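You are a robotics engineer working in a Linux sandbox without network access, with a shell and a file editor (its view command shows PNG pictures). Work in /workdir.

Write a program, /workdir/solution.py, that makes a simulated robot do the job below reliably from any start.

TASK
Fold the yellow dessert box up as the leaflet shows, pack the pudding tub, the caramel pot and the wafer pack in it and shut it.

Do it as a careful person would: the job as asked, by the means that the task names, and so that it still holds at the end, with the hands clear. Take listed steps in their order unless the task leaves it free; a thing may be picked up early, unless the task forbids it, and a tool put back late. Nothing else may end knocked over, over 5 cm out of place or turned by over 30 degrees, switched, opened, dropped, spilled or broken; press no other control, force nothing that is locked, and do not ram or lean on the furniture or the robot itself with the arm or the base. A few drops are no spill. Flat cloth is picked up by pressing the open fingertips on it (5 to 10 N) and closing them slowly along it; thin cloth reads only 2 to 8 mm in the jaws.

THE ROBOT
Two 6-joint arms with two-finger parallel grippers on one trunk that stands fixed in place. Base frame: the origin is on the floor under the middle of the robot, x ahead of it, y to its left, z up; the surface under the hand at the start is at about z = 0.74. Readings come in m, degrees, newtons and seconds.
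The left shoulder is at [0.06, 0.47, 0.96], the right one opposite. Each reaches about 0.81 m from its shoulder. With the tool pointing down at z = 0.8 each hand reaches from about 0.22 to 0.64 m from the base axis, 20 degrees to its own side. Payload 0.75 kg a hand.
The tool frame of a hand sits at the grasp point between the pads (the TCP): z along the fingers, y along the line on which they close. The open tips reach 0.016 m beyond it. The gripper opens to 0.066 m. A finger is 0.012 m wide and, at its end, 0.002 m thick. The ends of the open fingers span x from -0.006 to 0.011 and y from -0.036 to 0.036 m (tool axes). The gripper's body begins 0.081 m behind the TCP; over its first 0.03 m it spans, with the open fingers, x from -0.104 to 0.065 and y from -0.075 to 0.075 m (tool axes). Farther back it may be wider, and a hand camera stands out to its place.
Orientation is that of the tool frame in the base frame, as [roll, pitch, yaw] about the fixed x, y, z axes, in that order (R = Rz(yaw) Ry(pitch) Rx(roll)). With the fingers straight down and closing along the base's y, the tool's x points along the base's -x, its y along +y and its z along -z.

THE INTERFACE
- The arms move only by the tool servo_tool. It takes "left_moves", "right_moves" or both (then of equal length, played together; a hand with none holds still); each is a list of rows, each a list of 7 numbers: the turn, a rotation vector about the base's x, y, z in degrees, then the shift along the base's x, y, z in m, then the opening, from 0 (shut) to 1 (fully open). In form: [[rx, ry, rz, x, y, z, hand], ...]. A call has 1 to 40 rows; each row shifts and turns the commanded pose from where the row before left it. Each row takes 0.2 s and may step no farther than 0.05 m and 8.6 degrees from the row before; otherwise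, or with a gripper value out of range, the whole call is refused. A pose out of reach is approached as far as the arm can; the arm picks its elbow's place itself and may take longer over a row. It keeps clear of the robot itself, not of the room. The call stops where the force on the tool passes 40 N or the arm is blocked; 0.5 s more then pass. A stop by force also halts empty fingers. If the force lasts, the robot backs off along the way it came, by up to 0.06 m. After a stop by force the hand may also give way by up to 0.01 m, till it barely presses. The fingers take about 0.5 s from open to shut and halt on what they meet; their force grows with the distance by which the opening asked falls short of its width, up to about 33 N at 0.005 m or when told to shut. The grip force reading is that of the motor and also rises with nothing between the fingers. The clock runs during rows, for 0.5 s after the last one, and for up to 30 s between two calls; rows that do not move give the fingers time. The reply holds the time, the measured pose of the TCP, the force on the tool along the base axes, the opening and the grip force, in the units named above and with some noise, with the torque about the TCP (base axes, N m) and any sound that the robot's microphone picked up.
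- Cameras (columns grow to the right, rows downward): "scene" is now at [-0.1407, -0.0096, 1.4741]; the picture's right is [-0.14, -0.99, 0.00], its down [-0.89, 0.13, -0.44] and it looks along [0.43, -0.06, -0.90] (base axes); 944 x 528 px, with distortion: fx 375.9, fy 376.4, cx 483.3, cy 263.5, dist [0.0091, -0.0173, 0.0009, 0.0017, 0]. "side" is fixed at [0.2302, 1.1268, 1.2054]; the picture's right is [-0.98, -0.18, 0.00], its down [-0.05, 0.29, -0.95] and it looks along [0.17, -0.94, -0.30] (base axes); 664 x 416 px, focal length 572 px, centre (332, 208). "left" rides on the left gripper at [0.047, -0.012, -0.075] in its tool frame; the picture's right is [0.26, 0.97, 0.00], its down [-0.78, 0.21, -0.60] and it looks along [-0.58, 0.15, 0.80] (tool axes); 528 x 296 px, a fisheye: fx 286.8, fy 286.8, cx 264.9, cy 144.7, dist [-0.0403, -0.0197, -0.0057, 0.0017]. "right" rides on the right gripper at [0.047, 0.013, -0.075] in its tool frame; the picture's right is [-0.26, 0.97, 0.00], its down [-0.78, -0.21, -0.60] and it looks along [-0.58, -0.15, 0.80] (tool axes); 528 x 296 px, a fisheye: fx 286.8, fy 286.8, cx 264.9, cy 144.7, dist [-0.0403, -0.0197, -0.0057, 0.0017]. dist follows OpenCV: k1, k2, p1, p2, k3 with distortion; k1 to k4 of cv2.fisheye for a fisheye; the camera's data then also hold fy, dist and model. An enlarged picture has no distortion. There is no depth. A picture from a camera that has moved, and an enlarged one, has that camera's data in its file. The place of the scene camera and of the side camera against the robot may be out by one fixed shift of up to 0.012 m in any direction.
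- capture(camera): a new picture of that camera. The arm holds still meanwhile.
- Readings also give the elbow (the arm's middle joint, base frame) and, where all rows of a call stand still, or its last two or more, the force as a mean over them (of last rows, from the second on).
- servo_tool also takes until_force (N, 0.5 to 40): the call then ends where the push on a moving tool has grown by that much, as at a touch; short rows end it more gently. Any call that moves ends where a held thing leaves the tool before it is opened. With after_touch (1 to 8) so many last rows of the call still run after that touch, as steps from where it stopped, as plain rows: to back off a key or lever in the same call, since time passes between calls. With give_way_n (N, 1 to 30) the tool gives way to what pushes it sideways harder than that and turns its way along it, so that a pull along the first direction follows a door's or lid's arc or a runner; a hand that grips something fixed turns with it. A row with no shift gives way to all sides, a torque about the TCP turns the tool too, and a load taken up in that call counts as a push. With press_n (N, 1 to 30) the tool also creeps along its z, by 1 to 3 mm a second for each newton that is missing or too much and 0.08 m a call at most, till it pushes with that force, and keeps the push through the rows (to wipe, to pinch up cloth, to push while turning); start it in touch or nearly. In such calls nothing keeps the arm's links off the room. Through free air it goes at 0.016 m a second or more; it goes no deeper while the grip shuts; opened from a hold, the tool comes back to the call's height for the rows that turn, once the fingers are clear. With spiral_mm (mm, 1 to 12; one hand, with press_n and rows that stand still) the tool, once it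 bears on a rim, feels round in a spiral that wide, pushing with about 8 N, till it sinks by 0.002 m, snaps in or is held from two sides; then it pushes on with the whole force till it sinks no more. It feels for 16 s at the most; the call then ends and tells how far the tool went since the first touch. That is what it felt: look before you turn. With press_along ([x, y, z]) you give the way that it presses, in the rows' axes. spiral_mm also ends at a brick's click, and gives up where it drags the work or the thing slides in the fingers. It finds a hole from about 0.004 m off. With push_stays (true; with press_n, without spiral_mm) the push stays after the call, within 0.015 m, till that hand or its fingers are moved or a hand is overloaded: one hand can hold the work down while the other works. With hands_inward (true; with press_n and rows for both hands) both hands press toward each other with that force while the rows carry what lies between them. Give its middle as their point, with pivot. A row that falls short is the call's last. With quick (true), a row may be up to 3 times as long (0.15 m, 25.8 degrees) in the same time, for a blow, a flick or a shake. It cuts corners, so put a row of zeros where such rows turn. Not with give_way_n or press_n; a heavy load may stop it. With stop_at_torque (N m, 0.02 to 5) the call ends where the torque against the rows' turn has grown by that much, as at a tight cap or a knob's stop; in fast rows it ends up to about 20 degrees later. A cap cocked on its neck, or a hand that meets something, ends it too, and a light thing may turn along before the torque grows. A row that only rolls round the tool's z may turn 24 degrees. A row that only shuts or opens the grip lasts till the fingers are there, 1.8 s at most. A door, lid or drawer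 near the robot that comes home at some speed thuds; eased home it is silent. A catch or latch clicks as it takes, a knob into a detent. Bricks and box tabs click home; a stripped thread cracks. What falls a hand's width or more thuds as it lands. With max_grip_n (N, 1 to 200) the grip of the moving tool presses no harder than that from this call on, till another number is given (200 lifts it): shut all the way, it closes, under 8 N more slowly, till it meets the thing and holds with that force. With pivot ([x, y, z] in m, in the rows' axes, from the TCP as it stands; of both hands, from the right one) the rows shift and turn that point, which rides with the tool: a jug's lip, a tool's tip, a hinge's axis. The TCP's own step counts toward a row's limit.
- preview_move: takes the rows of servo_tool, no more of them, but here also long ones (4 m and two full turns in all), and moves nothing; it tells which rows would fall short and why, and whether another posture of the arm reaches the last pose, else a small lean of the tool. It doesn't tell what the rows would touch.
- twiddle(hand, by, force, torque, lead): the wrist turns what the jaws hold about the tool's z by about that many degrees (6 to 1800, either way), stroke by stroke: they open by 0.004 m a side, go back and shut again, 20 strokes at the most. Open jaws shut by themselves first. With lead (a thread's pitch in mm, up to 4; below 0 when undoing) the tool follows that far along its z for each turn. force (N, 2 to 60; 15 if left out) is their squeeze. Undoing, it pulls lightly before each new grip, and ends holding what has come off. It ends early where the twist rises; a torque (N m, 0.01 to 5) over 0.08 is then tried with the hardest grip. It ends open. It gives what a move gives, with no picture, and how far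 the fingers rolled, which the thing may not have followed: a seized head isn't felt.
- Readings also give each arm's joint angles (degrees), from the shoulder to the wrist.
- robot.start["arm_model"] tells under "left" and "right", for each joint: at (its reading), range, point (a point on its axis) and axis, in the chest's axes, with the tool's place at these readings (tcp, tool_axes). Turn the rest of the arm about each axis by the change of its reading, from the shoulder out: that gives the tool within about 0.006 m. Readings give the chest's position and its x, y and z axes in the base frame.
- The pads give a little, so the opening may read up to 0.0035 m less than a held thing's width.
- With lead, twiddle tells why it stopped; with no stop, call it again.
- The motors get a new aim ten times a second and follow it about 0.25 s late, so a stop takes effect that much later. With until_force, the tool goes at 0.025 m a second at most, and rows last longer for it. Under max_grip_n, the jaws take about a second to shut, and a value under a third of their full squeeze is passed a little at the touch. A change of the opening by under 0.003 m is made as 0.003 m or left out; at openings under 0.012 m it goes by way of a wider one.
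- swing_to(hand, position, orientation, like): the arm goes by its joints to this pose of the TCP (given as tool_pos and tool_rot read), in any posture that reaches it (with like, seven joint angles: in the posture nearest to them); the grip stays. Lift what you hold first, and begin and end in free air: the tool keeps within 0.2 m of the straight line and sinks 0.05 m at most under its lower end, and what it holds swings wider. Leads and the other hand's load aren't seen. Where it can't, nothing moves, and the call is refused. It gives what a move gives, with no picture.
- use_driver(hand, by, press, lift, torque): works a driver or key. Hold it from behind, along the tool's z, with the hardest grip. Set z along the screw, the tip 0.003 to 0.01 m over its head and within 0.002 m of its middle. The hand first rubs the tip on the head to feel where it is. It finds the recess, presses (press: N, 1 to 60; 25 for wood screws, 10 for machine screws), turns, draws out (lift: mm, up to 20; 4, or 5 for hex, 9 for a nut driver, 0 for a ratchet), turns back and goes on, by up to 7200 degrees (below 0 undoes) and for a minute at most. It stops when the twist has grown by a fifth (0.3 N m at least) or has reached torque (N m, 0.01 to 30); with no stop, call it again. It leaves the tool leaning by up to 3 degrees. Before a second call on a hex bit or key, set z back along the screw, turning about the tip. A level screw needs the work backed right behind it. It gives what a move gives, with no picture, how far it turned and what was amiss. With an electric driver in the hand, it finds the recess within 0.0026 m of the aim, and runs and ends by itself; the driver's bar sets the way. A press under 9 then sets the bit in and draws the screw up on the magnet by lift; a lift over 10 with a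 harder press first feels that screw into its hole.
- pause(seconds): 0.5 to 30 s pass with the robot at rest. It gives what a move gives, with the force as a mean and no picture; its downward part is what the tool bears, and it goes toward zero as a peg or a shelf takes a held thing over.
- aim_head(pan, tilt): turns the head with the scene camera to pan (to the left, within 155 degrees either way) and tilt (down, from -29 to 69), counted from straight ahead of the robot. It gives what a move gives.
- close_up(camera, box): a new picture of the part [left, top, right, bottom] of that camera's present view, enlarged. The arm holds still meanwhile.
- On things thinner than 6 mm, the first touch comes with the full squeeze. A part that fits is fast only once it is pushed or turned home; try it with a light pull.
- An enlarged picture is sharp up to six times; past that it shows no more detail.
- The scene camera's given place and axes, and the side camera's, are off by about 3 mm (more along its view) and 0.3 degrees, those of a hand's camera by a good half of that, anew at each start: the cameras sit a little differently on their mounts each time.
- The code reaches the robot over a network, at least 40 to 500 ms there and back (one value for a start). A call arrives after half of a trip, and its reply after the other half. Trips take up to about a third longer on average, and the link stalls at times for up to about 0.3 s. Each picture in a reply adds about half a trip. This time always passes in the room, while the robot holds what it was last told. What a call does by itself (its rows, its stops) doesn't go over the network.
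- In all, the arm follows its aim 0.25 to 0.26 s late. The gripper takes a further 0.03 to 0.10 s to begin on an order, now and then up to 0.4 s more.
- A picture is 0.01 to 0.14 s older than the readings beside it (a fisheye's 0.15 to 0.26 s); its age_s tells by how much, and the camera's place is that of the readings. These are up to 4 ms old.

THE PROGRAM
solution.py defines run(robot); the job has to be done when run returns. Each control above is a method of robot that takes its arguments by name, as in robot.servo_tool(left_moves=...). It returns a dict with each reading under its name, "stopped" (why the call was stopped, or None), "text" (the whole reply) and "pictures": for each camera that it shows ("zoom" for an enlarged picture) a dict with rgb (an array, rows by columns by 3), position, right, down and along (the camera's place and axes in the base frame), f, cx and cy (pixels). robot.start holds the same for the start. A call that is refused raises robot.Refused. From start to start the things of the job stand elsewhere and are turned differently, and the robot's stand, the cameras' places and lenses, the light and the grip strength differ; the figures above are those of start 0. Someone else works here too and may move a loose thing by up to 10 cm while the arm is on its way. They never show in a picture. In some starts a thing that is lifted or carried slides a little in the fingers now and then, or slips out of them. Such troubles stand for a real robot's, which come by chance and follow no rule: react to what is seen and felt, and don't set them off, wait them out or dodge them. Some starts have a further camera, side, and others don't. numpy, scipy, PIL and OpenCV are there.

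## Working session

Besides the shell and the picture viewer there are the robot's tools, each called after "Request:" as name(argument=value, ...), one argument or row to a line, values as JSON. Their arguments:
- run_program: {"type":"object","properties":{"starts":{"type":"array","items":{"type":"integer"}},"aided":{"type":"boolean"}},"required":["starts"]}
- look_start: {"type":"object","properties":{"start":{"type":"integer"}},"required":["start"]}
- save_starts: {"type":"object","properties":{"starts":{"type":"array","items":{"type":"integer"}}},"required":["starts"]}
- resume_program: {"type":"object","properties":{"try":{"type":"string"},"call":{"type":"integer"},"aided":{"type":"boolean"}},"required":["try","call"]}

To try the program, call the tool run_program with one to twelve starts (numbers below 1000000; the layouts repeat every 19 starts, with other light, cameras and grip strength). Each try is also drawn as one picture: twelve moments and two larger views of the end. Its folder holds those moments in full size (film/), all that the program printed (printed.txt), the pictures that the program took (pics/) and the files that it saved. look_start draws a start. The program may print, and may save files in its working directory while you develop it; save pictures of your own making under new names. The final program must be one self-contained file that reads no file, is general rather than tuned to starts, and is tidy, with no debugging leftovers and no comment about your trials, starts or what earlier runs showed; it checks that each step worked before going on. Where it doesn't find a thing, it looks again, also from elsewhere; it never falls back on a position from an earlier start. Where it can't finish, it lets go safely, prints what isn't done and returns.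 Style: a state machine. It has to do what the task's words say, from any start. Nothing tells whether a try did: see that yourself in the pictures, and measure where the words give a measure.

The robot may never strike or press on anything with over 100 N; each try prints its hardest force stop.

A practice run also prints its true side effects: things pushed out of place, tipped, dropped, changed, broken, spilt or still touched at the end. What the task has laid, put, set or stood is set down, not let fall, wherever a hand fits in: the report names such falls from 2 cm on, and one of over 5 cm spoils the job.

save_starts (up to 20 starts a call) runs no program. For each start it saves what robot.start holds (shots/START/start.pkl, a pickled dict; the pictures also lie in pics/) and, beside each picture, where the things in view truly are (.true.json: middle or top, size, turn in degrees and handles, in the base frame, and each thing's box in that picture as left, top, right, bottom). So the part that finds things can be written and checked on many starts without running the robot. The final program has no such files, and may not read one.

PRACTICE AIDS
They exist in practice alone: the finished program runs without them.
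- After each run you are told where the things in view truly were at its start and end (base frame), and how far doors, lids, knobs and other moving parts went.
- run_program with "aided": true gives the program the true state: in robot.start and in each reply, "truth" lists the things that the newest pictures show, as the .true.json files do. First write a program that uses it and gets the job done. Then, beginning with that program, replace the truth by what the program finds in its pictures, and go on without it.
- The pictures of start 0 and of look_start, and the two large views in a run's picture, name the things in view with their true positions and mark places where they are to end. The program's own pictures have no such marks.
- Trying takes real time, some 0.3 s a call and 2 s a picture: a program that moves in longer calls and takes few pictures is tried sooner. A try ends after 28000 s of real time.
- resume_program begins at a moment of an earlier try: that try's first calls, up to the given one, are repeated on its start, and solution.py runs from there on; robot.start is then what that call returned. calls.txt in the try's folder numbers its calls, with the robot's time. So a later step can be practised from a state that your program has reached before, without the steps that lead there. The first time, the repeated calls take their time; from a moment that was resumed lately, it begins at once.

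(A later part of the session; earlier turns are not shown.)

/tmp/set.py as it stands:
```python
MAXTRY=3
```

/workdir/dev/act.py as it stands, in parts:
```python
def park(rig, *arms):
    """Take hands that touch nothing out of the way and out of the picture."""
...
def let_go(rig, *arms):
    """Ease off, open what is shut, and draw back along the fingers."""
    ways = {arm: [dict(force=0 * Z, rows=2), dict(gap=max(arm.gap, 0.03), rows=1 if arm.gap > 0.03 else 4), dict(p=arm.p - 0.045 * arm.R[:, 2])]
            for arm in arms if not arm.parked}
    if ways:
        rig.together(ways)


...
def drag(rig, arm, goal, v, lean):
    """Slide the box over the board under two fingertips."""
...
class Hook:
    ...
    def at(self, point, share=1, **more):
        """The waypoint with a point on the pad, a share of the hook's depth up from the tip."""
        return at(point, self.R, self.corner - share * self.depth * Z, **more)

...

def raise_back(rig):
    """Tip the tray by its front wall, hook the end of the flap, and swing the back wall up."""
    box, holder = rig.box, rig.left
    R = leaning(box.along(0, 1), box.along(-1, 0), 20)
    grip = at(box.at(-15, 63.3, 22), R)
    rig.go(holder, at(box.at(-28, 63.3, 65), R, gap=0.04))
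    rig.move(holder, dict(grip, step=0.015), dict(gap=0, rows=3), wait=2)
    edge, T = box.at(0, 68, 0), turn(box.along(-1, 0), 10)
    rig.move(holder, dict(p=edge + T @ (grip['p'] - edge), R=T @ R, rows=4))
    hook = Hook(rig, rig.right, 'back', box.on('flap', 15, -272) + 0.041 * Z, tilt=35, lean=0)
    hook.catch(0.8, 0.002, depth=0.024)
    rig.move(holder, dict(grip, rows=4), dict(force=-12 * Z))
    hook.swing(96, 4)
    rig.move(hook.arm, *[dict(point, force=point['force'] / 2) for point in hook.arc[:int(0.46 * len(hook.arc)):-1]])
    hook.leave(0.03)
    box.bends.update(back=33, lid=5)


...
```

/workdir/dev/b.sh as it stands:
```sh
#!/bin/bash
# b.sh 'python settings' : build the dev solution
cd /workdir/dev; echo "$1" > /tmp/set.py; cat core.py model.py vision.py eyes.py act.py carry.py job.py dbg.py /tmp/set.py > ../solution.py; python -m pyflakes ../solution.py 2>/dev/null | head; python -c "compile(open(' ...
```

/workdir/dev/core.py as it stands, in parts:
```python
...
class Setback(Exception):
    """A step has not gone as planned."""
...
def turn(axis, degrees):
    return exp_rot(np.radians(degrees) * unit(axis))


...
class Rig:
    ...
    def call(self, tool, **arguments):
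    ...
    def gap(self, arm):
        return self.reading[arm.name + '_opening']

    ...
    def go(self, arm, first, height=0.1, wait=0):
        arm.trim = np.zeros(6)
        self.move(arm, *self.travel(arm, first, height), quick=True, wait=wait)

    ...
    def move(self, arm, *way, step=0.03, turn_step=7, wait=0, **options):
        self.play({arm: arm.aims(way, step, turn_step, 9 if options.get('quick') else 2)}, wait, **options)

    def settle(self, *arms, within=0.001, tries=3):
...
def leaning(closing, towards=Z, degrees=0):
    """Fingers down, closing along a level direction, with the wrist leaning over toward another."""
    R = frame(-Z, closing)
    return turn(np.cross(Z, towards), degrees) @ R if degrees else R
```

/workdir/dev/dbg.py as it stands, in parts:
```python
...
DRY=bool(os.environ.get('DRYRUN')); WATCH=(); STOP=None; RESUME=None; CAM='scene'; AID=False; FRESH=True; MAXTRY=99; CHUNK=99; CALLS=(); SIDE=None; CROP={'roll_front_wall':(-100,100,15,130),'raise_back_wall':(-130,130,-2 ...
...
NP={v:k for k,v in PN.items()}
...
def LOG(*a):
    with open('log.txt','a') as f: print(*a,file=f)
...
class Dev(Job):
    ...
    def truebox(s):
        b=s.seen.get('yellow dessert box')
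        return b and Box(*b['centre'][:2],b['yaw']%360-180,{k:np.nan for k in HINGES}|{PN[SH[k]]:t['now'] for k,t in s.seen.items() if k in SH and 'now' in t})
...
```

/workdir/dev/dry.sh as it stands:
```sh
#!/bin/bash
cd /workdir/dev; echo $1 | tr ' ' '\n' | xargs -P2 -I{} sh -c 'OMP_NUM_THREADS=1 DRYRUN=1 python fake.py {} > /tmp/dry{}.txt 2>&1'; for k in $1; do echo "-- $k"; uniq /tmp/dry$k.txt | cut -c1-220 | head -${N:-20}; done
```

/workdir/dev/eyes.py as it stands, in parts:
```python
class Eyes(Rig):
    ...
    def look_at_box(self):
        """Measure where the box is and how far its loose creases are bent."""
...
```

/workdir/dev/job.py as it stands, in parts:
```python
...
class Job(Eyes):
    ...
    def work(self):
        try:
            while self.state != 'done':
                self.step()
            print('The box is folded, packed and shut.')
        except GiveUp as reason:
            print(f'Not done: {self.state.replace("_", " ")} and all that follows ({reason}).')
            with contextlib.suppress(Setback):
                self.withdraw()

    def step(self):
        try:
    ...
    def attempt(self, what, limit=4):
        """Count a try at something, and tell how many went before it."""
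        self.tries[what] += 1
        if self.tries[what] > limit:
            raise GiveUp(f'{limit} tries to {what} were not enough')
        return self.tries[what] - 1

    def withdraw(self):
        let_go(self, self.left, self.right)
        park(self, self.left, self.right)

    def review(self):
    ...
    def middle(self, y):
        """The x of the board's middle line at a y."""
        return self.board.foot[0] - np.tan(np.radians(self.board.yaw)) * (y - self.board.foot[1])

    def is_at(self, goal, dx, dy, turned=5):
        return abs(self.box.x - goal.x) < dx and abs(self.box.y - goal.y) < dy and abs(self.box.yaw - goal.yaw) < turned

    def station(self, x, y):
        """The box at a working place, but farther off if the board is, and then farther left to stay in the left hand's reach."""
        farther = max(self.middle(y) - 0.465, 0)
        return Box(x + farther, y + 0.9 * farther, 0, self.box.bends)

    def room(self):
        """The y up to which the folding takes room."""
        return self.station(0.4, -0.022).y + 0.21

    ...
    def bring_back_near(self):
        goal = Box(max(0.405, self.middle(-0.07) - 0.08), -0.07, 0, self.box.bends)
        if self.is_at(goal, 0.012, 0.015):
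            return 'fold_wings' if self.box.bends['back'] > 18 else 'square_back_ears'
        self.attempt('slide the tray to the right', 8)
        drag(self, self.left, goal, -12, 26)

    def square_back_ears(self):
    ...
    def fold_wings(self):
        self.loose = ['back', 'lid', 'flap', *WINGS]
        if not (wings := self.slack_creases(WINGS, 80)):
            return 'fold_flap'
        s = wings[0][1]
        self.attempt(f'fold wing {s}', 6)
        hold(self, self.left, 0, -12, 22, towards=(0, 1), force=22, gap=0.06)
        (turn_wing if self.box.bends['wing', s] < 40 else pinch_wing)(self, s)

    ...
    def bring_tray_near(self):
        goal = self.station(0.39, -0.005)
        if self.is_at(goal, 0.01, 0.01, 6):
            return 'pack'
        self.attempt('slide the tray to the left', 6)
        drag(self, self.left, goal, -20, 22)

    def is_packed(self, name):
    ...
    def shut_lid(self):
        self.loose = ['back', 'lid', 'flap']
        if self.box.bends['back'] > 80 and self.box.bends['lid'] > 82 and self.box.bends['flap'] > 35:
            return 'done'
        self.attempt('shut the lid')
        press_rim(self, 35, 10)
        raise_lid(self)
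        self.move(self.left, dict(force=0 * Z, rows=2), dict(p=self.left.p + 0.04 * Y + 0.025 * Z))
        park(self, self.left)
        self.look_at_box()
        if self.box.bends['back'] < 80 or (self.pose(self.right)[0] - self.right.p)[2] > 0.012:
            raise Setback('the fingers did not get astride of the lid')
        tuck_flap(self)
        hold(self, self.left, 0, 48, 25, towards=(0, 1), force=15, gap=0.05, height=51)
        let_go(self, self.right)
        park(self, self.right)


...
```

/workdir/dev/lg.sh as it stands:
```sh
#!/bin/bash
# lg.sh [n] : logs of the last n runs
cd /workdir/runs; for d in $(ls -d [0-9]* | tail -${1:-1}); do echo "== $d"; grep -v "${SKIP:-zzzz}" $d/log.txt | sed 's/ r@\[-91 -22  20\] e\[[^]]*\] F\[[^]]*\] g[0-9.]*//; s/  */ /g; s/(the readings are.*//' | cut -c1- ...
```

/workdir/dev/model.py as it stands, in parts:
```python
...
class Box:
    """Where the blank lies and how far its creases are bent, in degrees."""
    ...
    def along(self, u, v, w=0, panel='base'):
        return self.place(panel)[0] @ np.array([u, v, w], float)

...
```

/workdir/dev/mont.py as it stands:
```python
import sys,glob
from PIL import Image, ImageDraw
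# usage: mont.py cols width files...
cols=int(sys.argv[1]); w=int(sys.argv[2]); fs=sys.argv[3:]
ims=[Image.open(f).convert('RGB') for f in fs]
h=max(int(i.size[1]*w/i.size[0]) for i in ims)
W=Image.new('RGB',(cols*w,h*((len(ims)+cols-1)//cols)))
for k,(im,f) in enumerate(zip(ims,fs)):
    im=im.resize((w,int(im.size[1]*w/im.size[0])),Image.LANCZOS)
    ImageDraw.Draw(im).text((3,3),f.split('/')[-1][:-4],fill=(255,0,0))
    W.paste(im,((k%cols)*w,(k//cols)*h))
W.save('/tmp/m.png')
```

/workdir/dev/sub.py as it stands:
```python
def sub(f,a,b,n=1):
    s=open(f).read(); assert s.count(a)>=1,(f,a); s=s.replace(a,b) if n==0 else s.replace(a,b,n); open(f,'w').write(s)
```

```bash
cd /workdir/dev
for s in 2 4; do echo == $s; tail -4 ../runs/068_start$s/log.txt | cut -c1-180; done; for s in 0 8 11 17; do tail -3 ../runs/068_start$s/log.txt | head -2 | cut -c1-180; done; echo == 7; tail -22 ../runs/068_start7/log.txt | cut -c1-260; echo == 14; tail -16 ../runs/068_start14/log.txt | cut -c1-160
```

```text
== 2
     waf(0.440,-0.014) s0.76 d[1.  0.5] car(0.394,-0.029) s0.63 d[-0.5 -0.3] pud(0.347,-0.006) s0.82 d[1.2 0.3]
[422] shut_lid 0.394 -0.003 -1.1 d[1.2 2.5] B=90 L=52 Fl=57
[455] shut_lid 0.399 0.002 0.1  B=85 L=88 Fl=76/92
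END done 456 1639
== 4
     waf(0.440,-0.008) s0.77 d[ 0.3 -0.7] car(0.390,-0.020) s0.59 d[ 0.3 -0.1] pud(0.345,-0.001) s0.79 d[0.5 0.1]
[421] shut_lid 0.393 0.011 0.4  B=90 L=42 Fl=56
[454] shut_lid 0.390 0.017 1.7  B=84 L=93 Fl=75/90
END done 455 1718
[411] shut_lid 0.392 -0.005 2.6  B=90 L=43 Fl=58/55
[443] shut_lid 0.392 -0.003 2.8  B=87 L=94 Fl=68/85
[400] shut_lid 0.389 0.008 2.2  B=91 L=41 Fl=56
[429] shut_lid 0.389 0.014 3.7 d[0.3 2.3] B=85 L=93 Fl=75/86
[430] shut_lid 0.390 -0.000 -1.4  B=90 L=48 Fl=56
[466] shut_lid 0.390 0.001 -1.6  B=86 L=93 Fl=80/86
[434] shut_lid 0.396 0.001 -0.2 d[2.2 0.2] B=91 L=44 Fl=57
[466] shut_lid 0.395 0.003 -0.2  B=86 L=92 Fl=83/86
== 7
[201] fold_back_ears 0.383 -0.075 -1.6  Sn=68 Sf=65 FEf=-7 FEn=-11 BEf=76 BEn=78
[208] bring_front_near 0.401 -0.028 -2.2  Sn=68 Sf=65 FEf=-7 FEn=-10 BEf=76 BEn=79
[223] fold_front_ears 0.393 -0.031 -2.4  Sn=61 Sf=68 FEf=71 FEn=71 BEf=77 BEn=79
[231] stand_far_side 0.390 -0.034 -2.8  Sn=61 Sf=78 FEf=71 FEn=71 BEf=77 BEn=82/79
[242] raise_front_wall 0.390 -0.036 -3.8  Sn=77 Sf=74 FEf=70 FEn=75 BEf=76 BEn=77 F=38 T=1 I=13/1
   ~ 263 click, click
[267] roll_front_wall 0.392 -0.034 -3.0  Sn=88 Sf=89 FEf=90 FEn=90 BEf=75 BEn=77 F=89 T=79 I=112
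[273] bring_back_near 0.408 -0.068 -2.8  BEf=75 BEn=76 B=0 L=0
[293] square_back_ears 0.410 -0.071 -2.6  BEf=91 BEn=91 B=2 L=-2
[308] raise_back_wall 0.411 -0.069 -2.3  BEf=90 BEn=92 B=33 L=0
[319] fold_wings 0.417 -0.069 -7.8  B=20/24 L=2/-2 Fl=13 Wn=0 Wf=10
> fold wing -1 1
[330] fold_wings 0.418 -0.067 -7.8  B=29 L=11/14 Fl=3/-1 Wn=54 Wf=6/9
> fold wing -1 2
   ! 338 right hand out of reach, approached as far as the arm can: row 17 (row 17: the arm would meet the robot's body l@[  0 -12   3] e[7 6 3] F[ 3 -8 25] g59.5 r@[ -91 -254  140] e[ 11  84 -69] F[ 4  4 -2] g65.9
   ! 341 right hand out of reach, approached as far as the arm can: row 3 (row 3: the arm would meet the robot's body l@[ 6 12 49] e[ -1 -17 -41] F[-4  5 -1] g60.1 r@[ -97 -208   93] e[ 10  38 -21] F[0 2 4] g65.9
> recover 1
   ! 344 right hand out of reach, approached as far as the arm can: row 3 (row 3: the arm would meet the robot's body l@[ 5 12 49] e[ -1 -18 -41] F[ 4 -6 -2] g60.2 r@[ -99 -207   94] e[ 11  38 -22] F[1 0 1] g65.9
> recover 2
   ! 347 right hand out of reach, approached as far as the arm can: row 3 (row 3: the arm would meet the robot's body l@[ 5 12 49] e[ -1 -18 -41] F[ 5 -5 -2] g60.2 r@[ -99 -207   94] e[ 11  38 -22] F[ 2  0 -4] g65.9
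   ! 350 right hand out of reach, approached as far as the arm can: row 3 (row 3: the arm would meet the robot's body l@[ 4 11 49] e[ -1 -19 -41] F[ 3 -6  0] g60.2 r@[ -99 -207   94] e[ 11  38 -22] F[ 2  0 -4] g65.9
END fold_wings 352 1095
== 14
> fold wing -1 2
[344] fold_wings 0.419 -0.055 9.0  B=38/35 L=16/21 Fl=3 Wn=92 Wf=0
[354] fold_wings 0.419 -0.055 10.2  B=38 L=19/23 Fl=3 Wn=93 Wf=56
> fold wing 1 1
[365] fold_wings 0.418 -0.053 10.2  B=36 L=19 Fl=5/1 Wn=94 Wf=92
[374] fold_flap 0.415 -0.047 10.1  B=30 L=24 Fl=54 Wn=94 Wf=92
[382] bring_tray_near 0.389 -0.015 11.2  B=29 L=24 Fl=55 Wn=94 Wf=90/93
> slide the tray to the left 1
[389] bring_tray_near 0.390 -0.011 10.2  B=32 L=20 Fl=56 Wn=92 Wf=92
> slide the tray to the left 2
[398] bring_tray_near 0.390 -0.009 10.0  B=32 L=19 Fl=58/55 Wn=94 Wf=91
> slide the tray to the left 3
[406] bring_tray_near 0.390 -0.009 10.2  B=32 L=19 Fl=58/55 Wn=93 Wf=92
> slide the tray to the left 4
[415] bring_tray_near 0.389 -0.009 10.1  B=32 L=19 Fl=55 Wn=93 Wf=92
END bring_tray_near 417 1367
```

```bash
cd /workdir/dev; ls ../runs/068_start2/film; ls ../runs/068_start2/pics | tail -3; tail -42 ../runs/068_start2/calls.txt | tr '\n' ';'; python mont.py 4 470 $(for s in 2 4 0 17; do ls ../runs/068_start$s/pics/*zoom.png | tail -2; done)
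```

```text
00_0s.png
01_40s.png
02_88s.png
03_133s.png
04_199s.png
05_284s.png
06_425s.png
07_593s.png
08_737s.png
09_868s.png
10_1070s.png
11_1201s.png
478_zoom.png
512_zoom.json
512_zoom.png
415 1109.8 s servo_tool;416 1112.2 s servo_tool;417 1115.9 s servo_tool;418 1123.1 s servo_tool;419 1127.2 s servo_tool;420 1134.5 s servo_tool;421 1136.3 s servo_tool;422 1139.6 s servo_tool;423 1139.9 s close_up;424 1145.0 s servo_tool;425 1146.3 s servo_tool;426 1147.5 s servo_tool;427 1148.8 s servo_tool;428 1150.6 s servo_tool;429 1152.7 s servo_tool;430 1153.9 s servo_tool;431 1155.2 s servo_tool;432 1157.3 s servo_tool;433 1158.5 s servo_tool;434 1160.6 s servo_tool;435 1161.8 s servo_tool;436 1163.1 s servo_tool;437 1165.1 s servo_tool;438 1166.4 s servo_tool;439 1167.6 s servo_tool;440 1170.3 s servo_tool;441 1171.5 s servo_tool;442 1172.8 s servo_tool;443 1175.2 s servo_tool;444 1176.6 s servo_tool;445 1177.8 s servo_tool;446 1179.7 s servo_tool;447 1182.0 s servo_tool;448 1185.2 s servo_tool;449 1186.6 s servo_tool;450 1188.5 s servo_tool;451 1190.5 s servo_tool;452 1192.6 s servo_tool;453 1195.7 s servo_tool;454 1197.7 s servo_tool;455 1200.8 s servo_tool;456 1201.1 s close_up;
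```

View /tmp/m.png

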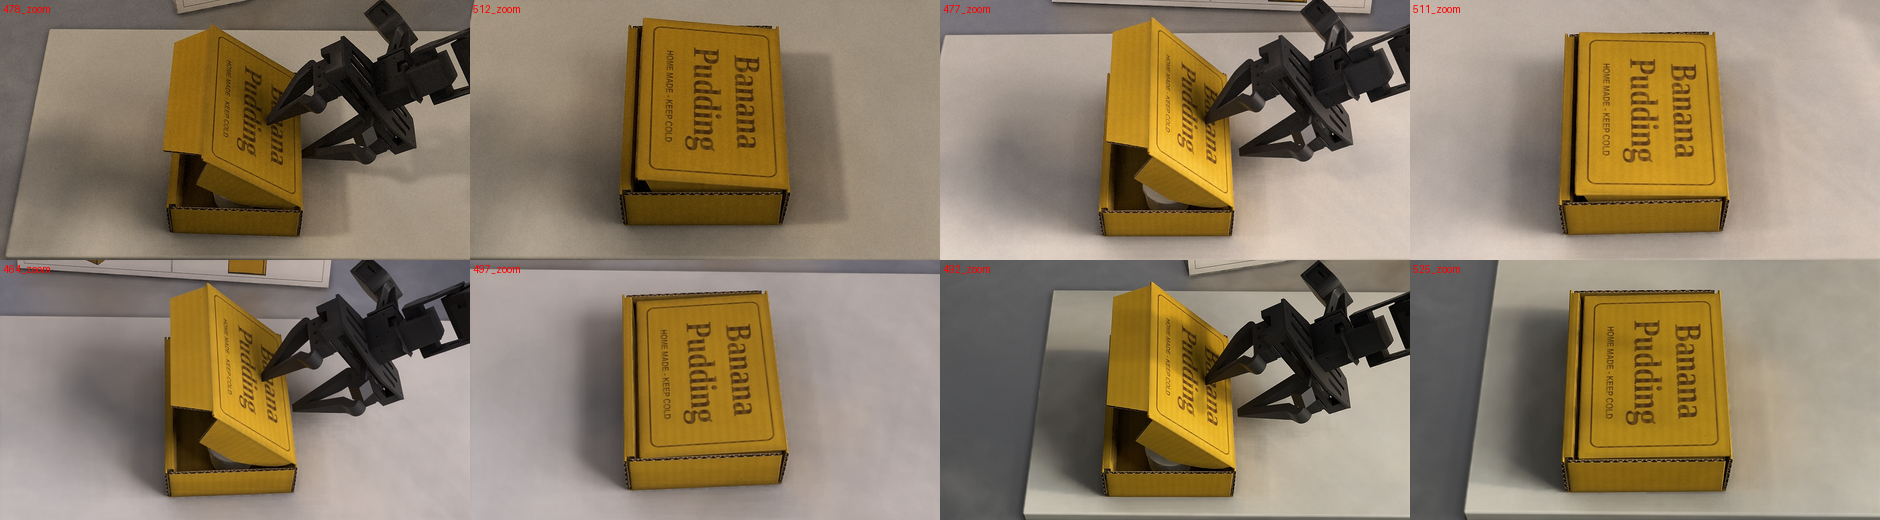

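```bash
cd /workdir/runs; for d in 068_* 060_start{1,5,9,18}; do echo "$d: $(grep -E '^\[[0-9]+\] (raise_back_wall|fold_wings|fold_flap|bring_back_near|bring_tray_near)' $d/log.txt | head -9 | awk '{w=""; for(i=6;i<=NF;i++) if($i~/^W/) {sub(/\/.*/,"",$i); sub(/W.=/,"",$i); w=w" "$i}; printf "%s %s,%s,%s%s | ", substr($2,1,7), substr($3,3), $4*1000, $5, w}')"; done; grep -E '^\[' 068_start2/log.txt | tail -4 | cut -c1-100; cat 068_*/log.txt | grep -E '^>|!|MISSING|hand: None' | cut -c1-60 | sort | uniq -c | sort -rn | head -20
```

```text
068_start0: bring_b 409,-66,-0.8 | raise_b 412,-71,-0.5 | fold_wi 412,-70,-0.5 57 1 | fold_wi 415,-66,3.6 92 0 | fold_wi 414,-63,4.2 92 56 | fold_wi 412,-62,3.0 91 93 | fold_fl 413,-61,2.9 96 90 | bring_t 391,-9,2.2 92 92 | 
068_start11: bring_b 406,-66,-2.2 | raise_b 407,-70,-3.1 | fold_wi 405,-70,-3.5 54 0 | fold_wi 406,-66,-1.3 92 0 | fold_wi 406,-65,-0.0 92 55 | fold_wi 404,-64,-0.8 92 92 | fold_fl 404,-61,-1.5 92 92 | bring_t 389,-4,-1.2 91 93 | 
068_start14: bring_b 406,-68,-2.2 | raise_b 410,-68,0.4 | fold_wi 411,-66,-1.5 55 1 | fold_wi 416,-58,6.9 55 1 | fold_wi 419,-55,9.0 92 0 | fold_wi 419,-55,10.2 93 56 | fold_wi 418,-53,10.2 94 92 | fold_fl 415,-47,10.1 94 92 | bring_t 389,-15,11.2 94 90 | 
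068_start17: bring_b 407,-66,-1.1 | raise_b 405,-69,-1.4 | fold_wi 406,-67,-2.4 56 11 | fold_wi 407,-63,0.1 96 8 | fold_wi 408,-61,1.1 97 57 | fold_wi 405,-59,-0.4 95 94 | fold_fl 399,-52,-0.0 96 95 | bring_t 394,-7,-1.2 95 94 | 
068_start2: bring_b 404,-67,-1.0 | raise_b 404,-61,-0.8 | fold_wi 405,-58,-3.2 55 8 | fold_wi 405,-55,-1.2 98 9 | fold_wi 405,-55,-0.1 97 58 | fold_wi 403,-55,-0.9 97 89 | fold_fl 404,-50,-1.9 97 89 | bring_t 393,-7,-1.5 95 93 | 
068_start4: bring_b 405,-67,0.4 | raise_b 407,-61,1.0 | fold_wi 409,-57,1.1 58 8 | fold_wi 410,-54,3.7 97 11 | fold_wi 409,-53,4.4 96 58 | fold_wi 405,-53,1.6 94 91 | fold_fl 406,-52,1.5 95 91 | bring_t 391,-1,-0.1 98 90 | 
068_start7: bring_b 408,-68,-2.8 | raise_b 411,-69,-2.3 | fold_wi 417,-69,-7.8 0 10 | fold_wi 418,-67,-7.8 54 6 | 
068_start8: bring_b 405,-67,0.0 | raise_b 405,-57,1.3 | fold_wi 403,-58,0.9 57 9 | fold_wi 405,-56,2.6 95 11 | fold_wi 403,-55,2.6 93 59 | fold_wi 401,-54,2.2 94 94 | fold_fl 401,-49,2.4 97 91 | bring_t 390,-3,1.8 94 94 | 
060_start1: raise_b 393,-36,5.7 | fold_wi 408,-66,2.2 55 6 | fold_wi 409,-62,3.4 94 8 | fold_wi 407,-62,4.0 94 58 | fold_wi 407,-59,4.4 94 94 | fold_fl 405,-51,2.9 92 95 | fold_fl 404,39,7.2 95 91 | fold_fl 394,47,-0.3 91 95 | bring_t 393,-2,0.3 92 94 | 
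060_start5: raise_b 394,-32,-0.9 | fold_wi 412,-65,-4.6 56 0 | fold_wi 413,-61,-4.5 91 3 | fold_wi 414,-58,-1.6 95 47 | fold_wi 413,-57,-2.3 93 94 | fold_fl 415,-45,-1.9 91 94 | bring_t 392,-9,-1.3 91 94 | 
060_start9: raise_b 389,-38,1.3 | fold_wi 405,-70,0.0 56 0 | fold_wi 407,-62,4.1 86 0 | fold_wi 406,-58,6.3 89 50 | fold_wi 401,-61,0.3 87 61 | fold_wi 400,-59,0.1 86 94 | fold_fl 405,69,-0.9 47 95 | bring_t 389,0,2.5 86 94 | 
060_start18: raise_b 420,-25,-0.9 | fold_wi 426,-68,-5.5 54 8 | fold_wi 426,-63,-3.4 96 9 | fold_wi 426,-59,-1.5 96 50 | fold_wi 424,-59,-3.0 95 93 | fold_fl 438,42,-3.8 96 93 | bring_t 418,25,-1.5 96 91 | 
[391] pack 0.394 -0.007 -2.0  B=24 L=27 Fl=55 Wn=95 Wf=92
[410] pack 0.394 -0.007 -2.0  B=24 L=27 Fl=55 Wn=95 Wf=92
[422] shut_lid 0.394 -0.003 -1.1 d[1.2 2.5] B=90 L=52 Fl=57
[455] shut_lid 0.399 0.002 0.1  B=85 L=88 Fl=76/92
      8 > fold wing -1 1
      7 > fold wing 1 1
      7 > clear space 1
      4 > clear space 2
      2 > fold wing -1 2
      1 > slide the tray to the left 4
      1 > slide the tray to the left 3
      1 > slide the tray to the left 2
      1 > slide the tray to the left 1
      1 > slide the blank over the edge 1
      1 > recover 2
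      1 > recover 1
      1 > fold side -1 1
      1 > clear space 3
      1    ! 350 right hand out of reach, approached as far as the a
      1    ! 347 right hand out of reach, approached as far as the a
      1    ! 344 right hand out of reach, approached as far as the a
      1    ! 341 right hand out of reach, approached as far as the a
      1    ! 338 right hand out of reach, approached as far as the a
      1    ! 297 row 12 (right hand): the held thing left the tool
```

```bash
cd /workdir/dev; python - <<'E'
from sub import sub
sub('act.py','''def raise_back(rig):
    """Tip the tray by its front wall, hook the end of the flap, and swing the back wall up."""
    box, holder = rig.box, rig.left
    R = leaning(box.along(0, 1), box.along(-1, 0), 20)
    grip = at(box.at(-15, 63.3, 22), R)
    rig.go(holder, at(box.at(-28, 63.3, 65), R, gap=0.04))
    rig.move(holder, dict(grip, step=0.015), dict(gap=0, rows=3), wait=2)
    edge, T = box.at(0, 68, 0), turn(box.along(-1, 0), 10)
    rig.move(holder, dict(p=edge + T @ (grip['p'] - edge), R=T @ R, rows=4))
''','''def on_front_wall(box, u=-15, height=22, **more):
    return at(box.at(u, 63.3, height), leaning(box.along(0, 1), box.along(-1, 0), 20), **more)


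def grip_front_wall(rig):
    rig.go(rig.left, on_front_wall(rig.box, -28, 65, gap=0.04))
    rig.move(rig.left, on_front_wall(rig.box, step=0.015), dict(gap=0, rows=3), wait=3)
    if not 0.005 < rig.gap(rig.left) < 0.016:
        raise Setback('the fingers missed the front wall')


def slide_tray(rig, goal):
    grip_front_wall(rig)
    rig.move(rig.left, on_front_wall(goal, step=0.011), wait=2)
    rig.settle(rig.left, within=0.004, tries=1)
    rig.box = goal


def raise_back(rig):
    """Tip the tray by its front wall, hook the end of the flap, and swing the back wall up."""
    box, holder, grip = rig.box, rig.left, on_front_wall(rig.box)
    grip_front_wall(rig)
    edge, T = box.at(0, 68, 0), turn(box.along(-1, 0), 10)
    rig.move(holder, dict(p=edge + T @ (grip['p'] - edge), R=T @ grip['R'], rows=4))
''')
sub('job.py',"""        goal = Box(max(0.405, self.middle(-0.07) - 0.08), -0.07, 0, self.box.bends)
        if self.is_at(goal, 0.012, 0.015):
            return 'fold_wings' if self.box.bends['back'] > 18 else 'square_back_ears'
        self.attempt('slide the tray to the right', 8)
        drag(self, self.left, goal, -12, 26)
""","""        if self.is_at(self.back_station(), 0.012, 0.015, 4):
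            return 'fold_wings' if self.box.bends['back'] + self.box.bends['lid'] > 18 else 'square_back_ears'
        self.attempt('slide the tray to the right', 12)
        slide_tray(self, self.back_station())
""")
sub('job.py',"""    def room(self):
""","""    def back_station(self):
        return Box(max(0.41, self.middle(-0.07) - 0.08), -0.067, 1, self.box.bends)

    def room(self):
""")
sub('job.py',"""        s = wings[0][1]
""","""        if not self.is_at(self.back_station(), 0.015, 0.025):
            return 'bring_back_near'
        s = wings[0][1]
""")
sub('job.py',"        drag(self, self.left, goal, -20, 22)\n","        slide_tray(self, goal)\n")
sub('job.py',"""        let_go(self, self.left, self.right)
        park(self, self.left, self.right)
""","""        with contextlib.suppress(Setback):
            let_go(self, self.left, self.right)
        park(self, self.left, self.right)
""")
sub('job.py',"""        self.attempt('shut the lid')
""","""        if not self.is_at(goal := self.station(0.39, -0.005), 0.02, 0.02, 8) and self.box.bends['back'] + self.box.bends['lid'] < 100:
            self.attempt('slide the tray back')
            return slide_tray(self, goal)
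        self.attempt('shut the lid')
""")
E
cat > /tmp/exp.py <<'E'
RESUME=[('068_start7',308),('068_start2',410)]; WATCH=('shut_lid','fold_wings'); MAXTRY=3; STOP='fold_flap'; CALLS=()
def after(s):
    for t in 5,20:
        s.call('pause',seconds=t); s.look_at_box(); tb=s.truebox(); LOG('  pause',t,tb and {NP[k]:round(v,1) for k,v in tb.bends.items() if v==v})
def run(robot):
    j=Dev(robot); j.work(); LOG('END',j.state,j.n)
    if j.box.bends['back']>70 and not DRY: after(j)
E
./b.sh "$(cat /tmp/exp.py)"; N=10 PH=45 ./dry.sh "7 2"
```

```text
-- 7
HIT fold_wings l:FORCE=4@0,-3,16
HIT fold_wings l:FORCE=4@0,-3,16 r:Fl=0@-68,-161,100
HIT fold_wings l:FORCE=4@0,-3,16
HIT fold_wings l:FORCE=4@0,-3,16 r:Fl=0@68,-161,100
The box is folded, packed and shut.
-- 2
HIT shut_lid r:Fl=0@2,-79,64 r:L=0@2,-82,66 l:Fl=1@0,57,69
The box is folded, packed and shut.
```

Request:
resume_program(
  try="068_start2",
  call=410,
  aided=true,
)

```text
start 2: the program ran to its end; ended at 1241 s after 67 calls; force stops 0; side effects: none; picture: runs/069_start2/film.png
truly, at the start (base frame, m): yellow dessert box middle [0.442, -0.164, 0.757], turned 180.0 degrees; pudding tub middle [0.337, 0.179, 0.772], turned -54.0 degrees; yellow dessert box inside top [0.442, -0.165, 0.759], turned 180.0 degrees; caramel pot middle [0.503, 0.067, 0.772], turned -61.0 degrees; wafer pack middle [0.466, 0.203, 0.772], turned 122.0 degrees; yellow dessert box right side middle [0.327, -0.163, 0.757], turned to 0.0 degrees (shut 90.0, open 0.0); yellow dessert box right front ear middle [0.327, -0.071, 0.757], turned to -0.0 degrees (shut 90.0, open 0.0); yellow dessert box right back ear middle [0.327, -0.254, 0.757], turned to 0.0 degrees (shut 90.0, open 0.0); yellow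 dessert box front wall middle [0.442, -0.073, 0.757], turned to -0.0 degrees (shut 90.0, open 0.0); white prep board middle [0.442, -0.165, 0.748], turned -90.0 degrees; yellow dessert box wall top middle [0.442, -0.045, 0.757], turned to -0.0 degrees (shut 90.0, open 0.0); yellow dessert box back wall middle [0.442, -0.254, 0.757], turned to -0.0 degrees (shut 90.0, open 0.0); yellow dessert box inner wall middle [0.443, -0.019, 0.757], turned to 0.0 degrees (shut 90.0, open 0.0); yellow dessert box right lid wing middle [0.337, -0.343, 0.757], turned to 0.0 degrees (shut 90.0, open 0.0); yellow dessert box lid middle [0.442, -0.34, 0.757], turned to 0.0 degrees (shut 90.0, open 0.0); yellow dessert box left side middle [0.558, -0.164, 0.757], turned to 0.0 degrees (shut 90.0, open 0.0)
truly, at the end (base frame, m): yellow dessert box middle [0.397, 0.001, 0.757], turned 180.0 degrees; pudding tub middle [0.352, 0.001, 0.775], turned -52.0 degrees; yellow dessert box inside top [0.397, 0.0, 0.759], turned 180.0 degrees; caramel pot middle [0.4, -0.021, 0.775], turned -62.0 degrees; wafer pack middle [0.445, -0.005, 0.775], turned 90.0 degrees; white prep board middle [0.442, -0.165, 0.748], turned -90.0 degrees; yellow dessert box wall top middle [0.398, 0.065, 0.806], turned to 86.9 degrees (shut 90.0, open 0.0); yellow dessert box right back ear middle [0.332, -0.061, 0.782], turned to 90.1 degrees (shut 90.0, open 0.0); yellow dessert box right front ear middle [0.335, 0.065, 0.782], turned to 89.6 degrees (shut 90.0, open 0.0); yellow dessert box back wall middle [0.397, -0.066, 0.782], turned to 87.6 degrees (shut 90.0, open 0.0); yellow dessert box front wall middle [0.398, 0.068, 0.782], turned to 89.4 degrees (shut 90.0, open 0.0); yellow dessert box inner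 wall middle [0.398, 0.061, 0.782], turned to 92.2 degrees (shut 90.0, open 0.0); yellow dessert box lid flap middle [0.398, 0.057, 0.781], turned to 85.1 degrees (shut 90.0, open 0.0); yellow dessert box left back ear middle [0.461, -0.062, 0.782], turned to 90.2 degrees (shut 90.0, open 0.0); yellow dessert box left front ear middle [0.46, 0.064, 0.782], turned to 89.6 degrees (shut 90.0, open 0.0)
truly, parts that move: yellow dessert box right side turns from 90 (shut) to 0 (open) degrees: 0 at the start, 0 to 148.1 on the way, 89.7 at the end; yellow dessert box right front ear turns from 90 (shut) to 0 (open) degrees: -0 at the start, -31.3 to 142.4 on the way, 89.6 at the end; yellow dessert box right back ear turns from 90 (shut) to 0 (open) degrees: 0 at the start, -31.2 to 172 on the way, 90.1 at the end; yellow dessert box front wall turns from 90 (shut) to 0 (open) degrees: -0 at the start, -0 to 90.8 on the way, 89.4 at the end; yellow dessert box wall top turns from 90 (shut) to 0 (open) degrees: -0 at the start, -0 to 96.5 on the way, 86.9 at the end; yellow dessert box back wall turns from 90 (shut) to 0 (open) degrees: -0 at the start, -3.3 to 90.6 on the way, 87.6 at the end; yellow dessert box inner wall turns from 90 (shut) to 0 (open) degrees: 0 at the start, 0 to 108.6 on the way, 92.2 at the end; yellow dessert box right lid wing turns from 90 (shut) to 0 (open) degrees: 0 at the start, -1 to 172 on the way, 92.9 at the end
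The box is folded, packed and shut.
```

Request:
resume_program(
  try="068_start7",
  call=308,
  aided=true,
)

```text
start 7: the program ran to its end; ended at 945 s after 109 calls; force stops 0; side effects: none; picture: runs/070_start7/film.png
truly, at the start (base frame, m): yellow dessert box middle [0.432, -0.17, 0.757], turned -179.0 degrees; pudding tub middle [0.285, 0.152, 0.772], turned 169.0 degrees; yellow dessert box inside top [0.432, -0.171, 0.759], turned -179.0 degrees; caramel pot middle [0.552, 0.053, 0.772], turned -151.0 degrees; wafer pack middle [0.37, 0.185, 0.772], turned -141.0 degrees; yellow dessert box right side middle [0.316, -0.171, 0.757], turned to 0.0 degrees (shut 90.0, open 0.0); yellow dessert box right front ear middle [0.316, -0.078, 0.757], turned to -0.0 degrees (shut 90.0, open 0.0); yellow dessert box right back ear middle [0.317, -0.261, 0.757], turned to 0.0 degrees (shut 90.0, open 0.0); yellow dessert box front wall middle [0.431, -0.079, 0.757], turned to -0.0 degrees (shut 90.0, open 0.0); white prep board middle [0.432, -0.171, 0.748], turned -89.0 degrees; yellow dessert box wall top middle [0.431, -0.052, 0.757], turned to -0.0 degrees (shut 90.0, open 0.0); yellow dessert box inner wall middle [0.431, -0.025, 0.757], turned to 0.0 degrees (shut 90.0, open 0.0); yellow dessert box back wall middle [0.433, -0.26, 0.757], turned to -0.0 degrees (shut 90.0, open 0.0); yellow dessert box right lid wing middle [0.329, -0.35, 0.757], turned to 0.0 degrees (shut 90.0, open 0.0); yellow dessert box left side middle [0.548, -0.169, 0.757], turned to 0.0 degrees (shut 90.0, open 0.0); yellow dessert box left front ear middle [0.547, -0.076, 0.757], turned to -0.0 degrees (shut 90.0, open 0.0)
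truly, at the end (base frame, m): yellow dessert box middle [0.407, -0.067, 0.757], turned -180.0 degrees; pudding tub middle [0.286, 0.339, 0.756], turned 170.0 degrees; yellow dessert box inside top [0.407, -0.069, 0.759], turned -180.0 degrees; caramel pot middle [0.547, 0.293, 0.756], turned -152.0 degrees; wafer pack middle [0.369, 0.293, 0.756], turned -141.0 degrees; yellow dessert box lid flap middle [0.408, -0.254, 0.901], turned to -2.5 degrees (shut 90.0, open 0.0); yellow dessert box right lid wing middle [0.321, -0.196, 0.847], turned to 92.6 degrees (shut 90.0, open 0.0); yellow dessert box lid middle [0.407, -0.209, 0.834], turned to 23.8 degrees (shut 90.0, open 0.0); yellow dessert box left lid wing middle [0.493, -0.195, 0.847], turned to 93.6 degrees (shut 90.0, open 0.0); yellow dessert box back wall middle [0.407, -0.154, 0.77], turned to 32.3 degrees (shut 90.0, open 0.0); white prep board middle [0.432, -0.171, 0.748], turned -89.0 degrees; yellow dessert box right back ear middle [0.342, -0.129, 0.782], turned to 92.3 degrees (shut 90.0, open 0.0); yellow dessert box left back ear middle [0.472, -0.129, 0.782], turned to 91.4 degrees (shut 90.0, open 0.0); yellow dessert box right side middle [0.315, -0.067, 0.782], turned to 88.8 degrees (shut 90.0, open 0.0)
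truly, parts that move: yellow dessert box right side turns from 90 (shut) to 0 (open) degrees: 0 at the start, 0 to 146.7 on the way, 88.8 at the end; yellow dessert box right front ear turns from 90 (shut) to 0 (open) degrees: -0 at the start, -27.9 to 138.8 on the way, 89.6 at the end; yellow dessert box right back ear turns from 90 (shut) to 0 (open) degrees: 0 at the start, -27.8 to 169.7 on the way, 92.3 at the end; yellow dessert box front wall turns from 90 (shut) to 0 (open) degrees: -0 at the start, -0 to 90.6 on the way, 89.5 at the end; yellow dessert box wall top turns from 90 (shut) to 0 (open) degrees: -0 at the start, -0 to 96.6 on the way, 80.3 at the end; yellow dessert box inner wall turns from 90 (shut) to 0 (open) degrees: 0 at the start, 0 to 109.5 on the way, 98.7 at the end; yellow dessert box back wall turns from 90 (shut) to 0 (open) degrees: -0 at the start, -0.8 to 85.4 on the way, 32.3 at the end; yellow dessert box right lid wing turns from 90 (shut) to 0 (open) degrees: 0 at the start, -0.2 to 172 on the way, 92.6 at the end
The box is folded, packed and shut.
```

```bash
cd /workdir/dev; ./lg.sh 2 | sed 's/ l@\[ 0 -12 3\] e\[[^]]*\] F\[[^]]*\] g[0-9.]*//' | cut -c1-150
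```

```text
== 069_start2
[410] pack 0.394 -0.007 -2.0 B=24 L=27 Fl=55 Wn=95 Wf=92
 waf(0.440,-0.014) s0.78 d[1. 0.5] car(0.394,-0.030) s0.65 d[ 0.3 -0.7] pud(0.347,-0.006) s0.83 d[1.2 0.3]
 .418 l@[ 0 59 53] e[-1 7 -2] F[-2 2 12] g59.7 box 0.396 -0.006 -2 B26 L25
 .421 l@[ 0 59 53] e[-2 6 -3] F[-1 2 13] g59.8 r@[ 0 -50 99] e[-3 1 -2] F[-5 -6 2] g66.0 box 0.396 -0.006 -2 B80 L53 Fl55
 .423 l@[ 0 59 53] e[-2 6 -2] F[-1 1 12] g59.8 r@[ 0 -77 57] e[0 2 1] F[2 2 5] g66.0 box 0.396 -0.006 -2 B81 L56 Fl55
 .425 l@[ 0 59 53] e[-1 7 -2] F[-1 0 14] g59.8 r@[ 0 -49 55] e[-5 -1 -3] F[-1 -4 -3] g66.0 box 0.396 -0.006 -2 B91 L54 Fl55
 .427 l@[-1 99 78] e[1 4 1] F[ 8 -6 -4] g59.8 r@[ 0 -49 55] e[-3 0 -2] F[-2 -3 -3] g66.0 box 0.396 -0.005 -2 B91 L52 Fl55
[428] shut_lid 0.394 -0.003 -1.0 d[0.4 2.4] B=88 L=52 Fl=55
 .433 l@[ 0 48 125] e[2 1 1] F[-2 3 4] g50.0 r@[ 0 -53 55] e[-2 2 2] F[ 0 -1 -3] g66.0 box 0.397 -0.001 -1 B90 L49 Fl58
 .435 l@[ 0 47 122] e[ 1 -2 1] F[2 1 6] g50.0 r@[ 0 -50 55] e[-3 1 -1] F[-8 -6 5] g66.0 box 0.397 0.000 -1 B90 L50 Fl64
 .439 l@[ 0 48 108] e[-1 0 1] F[-1 4 5] g50.2 r@[ 0 -48 54] e[-2 0 1] F[ 2 -3 -5] g66.0 box 0.397 0.000 -1 B86 L61 Fl69
 .441 l@[ 0 44 96] e[2 1 3] F[-8 14 5] g50.0 r@[ 0 -47 53] e[ 0 -3 -1] F[-2 -7 -4] g66.0 box 0.400 -0.003 -1 B84 L67 Fl91
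 .445 l@[ 0 40 86] e[-9 -5 -6] F[-6 10 3] g50.0 r@[ 0 -46 52] e[1 8 9] F[-2 -5 1] g66.0 box 0.400 0.009 -1 B88 L54 Fl140
 .449 l@[ 0 43 72] e[8 5 1] F[-1 3 2] g50.0 r@[ 0 -44 50] e[-2 -5 -2] F[-6 -8 5] g66.0 box 0.397 -0.004 0 B85 L75 Fl112
 .453 l@[ 0 45 61] e[ 1 2 -1] F[-2 8 1] g50.0 r@[ 0 -42 48] e[ 3 -2 -2] F[ -6 -12 11] g66.0 box 0.400 -0.002 0 B87 L78 Fl128
 .457 l@[ 0 45 61] e[ 1 1 -1] F[-4 11 1] g50.0 r@[ 0 -41 46] e[ 3 -4 2] F[ -6 -15 13] g65.1 box 0.400 -0.004 -1 B87 L79 Fl128
 .459 l@[ 0 70 65] e[-2 0 -1] F[ 8 -8 -5] g50.0 r@[ 0 -40 45] e[-3 -4 -7] F[-6 -6 4] g66.0 box 0.395 -0.005 0 B88 L90 Fl89
 .461 l@[ 0 70 65] e[-3 0 -1] F[ 7 -6 -4] g50.0 r@[ 0 -38 41] e[ 0 -6 -4] F[-2 -5 10] g66.0 box 0.398 -0.003 0 B91 L92 Fl88
 .463 l@[ 0 70 95] e[-1 0 -1] F[ 1 -2 -5] g50.0 r@[ 0 -38 41] e[ 0 -5 -4] F[-3 -6 11] g66.0 box 0.398 -0.003 0 B91 L92 Fl88
 .466 l@[ 0 48 51] e[-4 1 -3] F[ 2 -6 16] g49.0 r@[ 0 -38 41] e[ 1 -5 -4] F[-4 -4 8] g66.0 box 0.398 -0.002 0 B90 L93 Fl88
 .468 l@[ 0 48 51] e[-3 1 -3] F[ 2 -4 17] g49.5 r@[ 0 -55 82] e[ 2 -2 -2] F[ 7 7 -3] g66.0 box 0.398 -0.002 0 B88 L94 Fl86
 .471 l@[ 0 67 92] e[ 0 3 -2] F[ 8 -7 -3] g50.0 box 0.397 0.001 0 L95 Fl85
[472] shut_lid 0.395 0.001 -0.4 d[1.4 2.3] B=84/88 L=101 Fl=90/85
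END done 473
[474] done 0.395 0.001 -0.4 B=85 L=95 Fl=64/85
 pause 5 {'F': 89.4, 'T': 86.9, 'I': 92.2, 'B': 87.6, 'Fl': 85.1, 'FEn': 89.6, 'BEn': 90.1, 'FEf': 89.6, 'BEf': 90.2}
[476] done 0.395 0.001 -0.4 B=85 L=96 Fl=62/85
 pause 20 {'F': 89.4, 'T': 86.9, 'I': 92.2, 'B': 87.6, 'Fl': 85.1, 'FEn': 89.6, 'BEn': 90.1, 'FEf': 89.6, 'BEf': 90.2}
== 070_start7
[308] raise_back_wall 0.411 -0.068 -2.2 d[0.8 2.8] BEf=89 BEn=91 B=31 L=2
 .312 box 0.409 -0.068 -2 B34
 .315 r@[-110 -180 72] e[ 2 -2 -3] F[-2 -3 5] g2.2 box 0.411 -0.060 -3 B28 Wn-0
 .318 r@[ -78 -110 114] e[-4 -8 -7] F[ -8 -11 7] g2.0 box 0.411 -0.062 -3 B16 Fl-19 Wn109
 .320 r@[ -84 -116 206] e[ 0 -3 -2] F[ 0 1 -5] g49.8 box 0.411 -0.061 -3 B31
 .322 l@[ 0 6 44] e[ 0 2 -4] F[ 5 -6 -5] g60.2 r@[ -84 -128 249] e[-1 -2 -2] F[ 0 2 -4] g49.8 box 0.411 -0.065 -3 B31
[323] fold_wings 0.412 -0.065 -3.1 d[0.1 2.1] B=34 L=19/24 Fl=3/-3 Wn=55 Wf=4/9
> fold wing -1 1
 .328 box 0.410 -0.064 -3 B31
 .331 r@[ -94 -162 81] e[ 1 -2 -5] F[-2 -2 1] g65.8 box 0.410 -0.062 -3 B31 Wn55
 .333 r@[ -72 -144 95] e[-7 1 -5] F[-3 -1 -4] g39.5 box 0.410 -0.062 -3 B37 L20 Wn99
 .335 r@[ -66 -152 88] e[-11 0 -7] F[-13 -6 4] g3.6 box 0.411 -0.060 -2 B23 L30 Wn172
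 .338 r@[ -91 -222 173] e[-1 -1 -2] F[-1 1 -5] g65.8 box 0.412 -0.059 -2 B28
 .340 l@[ 0 6 44] e[-1 2 -4] F[ 12 -16 -4] g60.2 r@[ -98 -255 203] e[-1 -2 -3] F[ 1 0 -5] g65.8 box 0.410 -0.060 -1 B28
[341] fold_wings 0.412 -0.060 -1.3 d[1.1 2.1] B=33/28 L=14/22 Fl=2/-5 Wn=92 Wf=3/9
 .345 box 0.410 -0.059 -1 B28
 .348 r@[ 110 -165 90] e[ 1 -2 -3] F[-9 -2 3] g2.0 box 0.410 -0.058 -1 B26 Wf4
 .350 r@[ 78 -106 115] e[ 0 -6 -1] F[-12 -8 4] g2.2 box 0.410 -0.057 -1 B28 L44 Fl-8 Wf110
 .352 r@[ 84 -108 207] e[-1 -2 -5] F[ 4 2 -4] g49.6 box 0.410 -0.056 -1 B32
 .354 l@[ 0 5 45] e[ 1 1 -2] F[ 13 -15 -4] g60.2 r@[ 84 -118 251] e[-1 -1 -3] F[-1 -1 -5] g49.6 box 0.410 -0.058 0 B32
[355] fold_wings 0.412 -0.058 -0.6 d[1.1 2.3] B=33 L=21 Fl=0/-5 Wn=93 Wf=55
> fold wing 1 1
 .359 box 0.409 -0.055 -1 B32
 .362 r@[ 94 -161 82] e[ 2 -2 -3] F[-9 -2 3] g65.5 box 0.409 -0.054 -1 B32 Wf56
 .364 r@[ 72 -142 95] e[ 1 -6 -6] F[11 2 -5] g38.4 box 0.409 -0.054 -1 B43 L24 Wf56
 .366 r@[ 66 -151 89] e[ 12 -14 2] F[14 0 -1] g0.0 box 0.403 -0.059 -6 B36 Wf56
 .368 r@[ 91 -218 176] e[-2 -2 -6] F[ 0 0 -5] g65.7 box 0.403 -0.059 -6 B34
 .370 l@[ 0 5 45] e[ 1 2 -3] F[ 13 -16 -4] g60.2 r@[ 98 -249 207] e[ 0 -4 -4] F[ 3 0 -4] g65.7 box 0.405 -0.062 -6 B33
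[371] fold_wings 0.408 -0.062 -5.5 d[1.4 2.2] B=30/33 L=26 Fl=-0/-5 Wn=96/93 Wf=50/56
[377] bring_back_near 0.412 -0.066 1.4 B=33 L=22 Fl=1/-5 Wn=94 Wf=55
> fold wing 1 2
 .381 box 0.409 -0.065 1 B33
 .384 r@[ 94 -161 82] e[ 2 -1 -1] F[-1 0 3] g65.7 box 0.409 -0.064 1 B33 Wf56
 .386 r@[ 72 -142 95] e[ 1 -5 -6] F[11 2 -4] g38.8 box 0.409 -0.064 1 B44 L25 Wf56
 .388 r@[ 66 -151 89] e[ 11 -13 2] F[16 -2 -1] g0.0 box 0.403 -0.068 -4 B36 Wf56
 .390 r@[ 91 -217 177] e[ 0 -3 -4] F[ 0 0 -5] g65.7 box 0.403 -0.068 -4 B34
 .392 l@[ 0 5 45] e[ 1 0 -2] F[ 13 -17 -4] g59.5 r@[ 98 -249 208] e[-2 -4 -5] F[ 2 0 -5] g65.7 box 0.404 -0.069 -4 B34
[393] fold_wings 0.406 -0.069 -4.4 B=34 L=21 Fl=1/-5 Wn=94 Wf=57
> slide the tray to the right 1
[400] bring_back_near 0.411 -0.067 1.0 B=34 L=21 Fl=0/-5 Wn=93 Wf=53/56
> fold wing 1 3
 .404 box 0.408 -0.066 1 B33
 .407 r@[ 94 -159 84] e[-1 -2 -2] F[-5 -1 3] g65.7 box 0.408 -0.066 1 B33 Wf56
 .409 r@[ 72 -140 97] e[ 3 -8 -5] F[16 2 -6] g39.2 box 0.408 -0.065 1 B35 L20 Wf102
 .411 r@[ 66 -149 91] e[ 4 -5 -1] F[12 2 -2] g5.2 box 0.407 -0.066 0 B29 L25 Fl-2 Wf172
 .413 r@[ 91 -214 179] e[-2 -4 -3] F[-1 0 -5] g65.9 box 0.407 -0.065 0 B32
 .415 l@[ 0 5 45] e[ 0 1 -2] F[ 12 -17 -4] g59.8 r@[ 98 -245 211] e[-2 -4 -3] F[ 2 -1 -4] g65.9 box 0.407 -0.067 0 B32
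[416] fold_wings 0.409 -0.068 0.2 B=34 L=20/24 Fl=2/-2 Wn=93 Wf=93
END done 417
```

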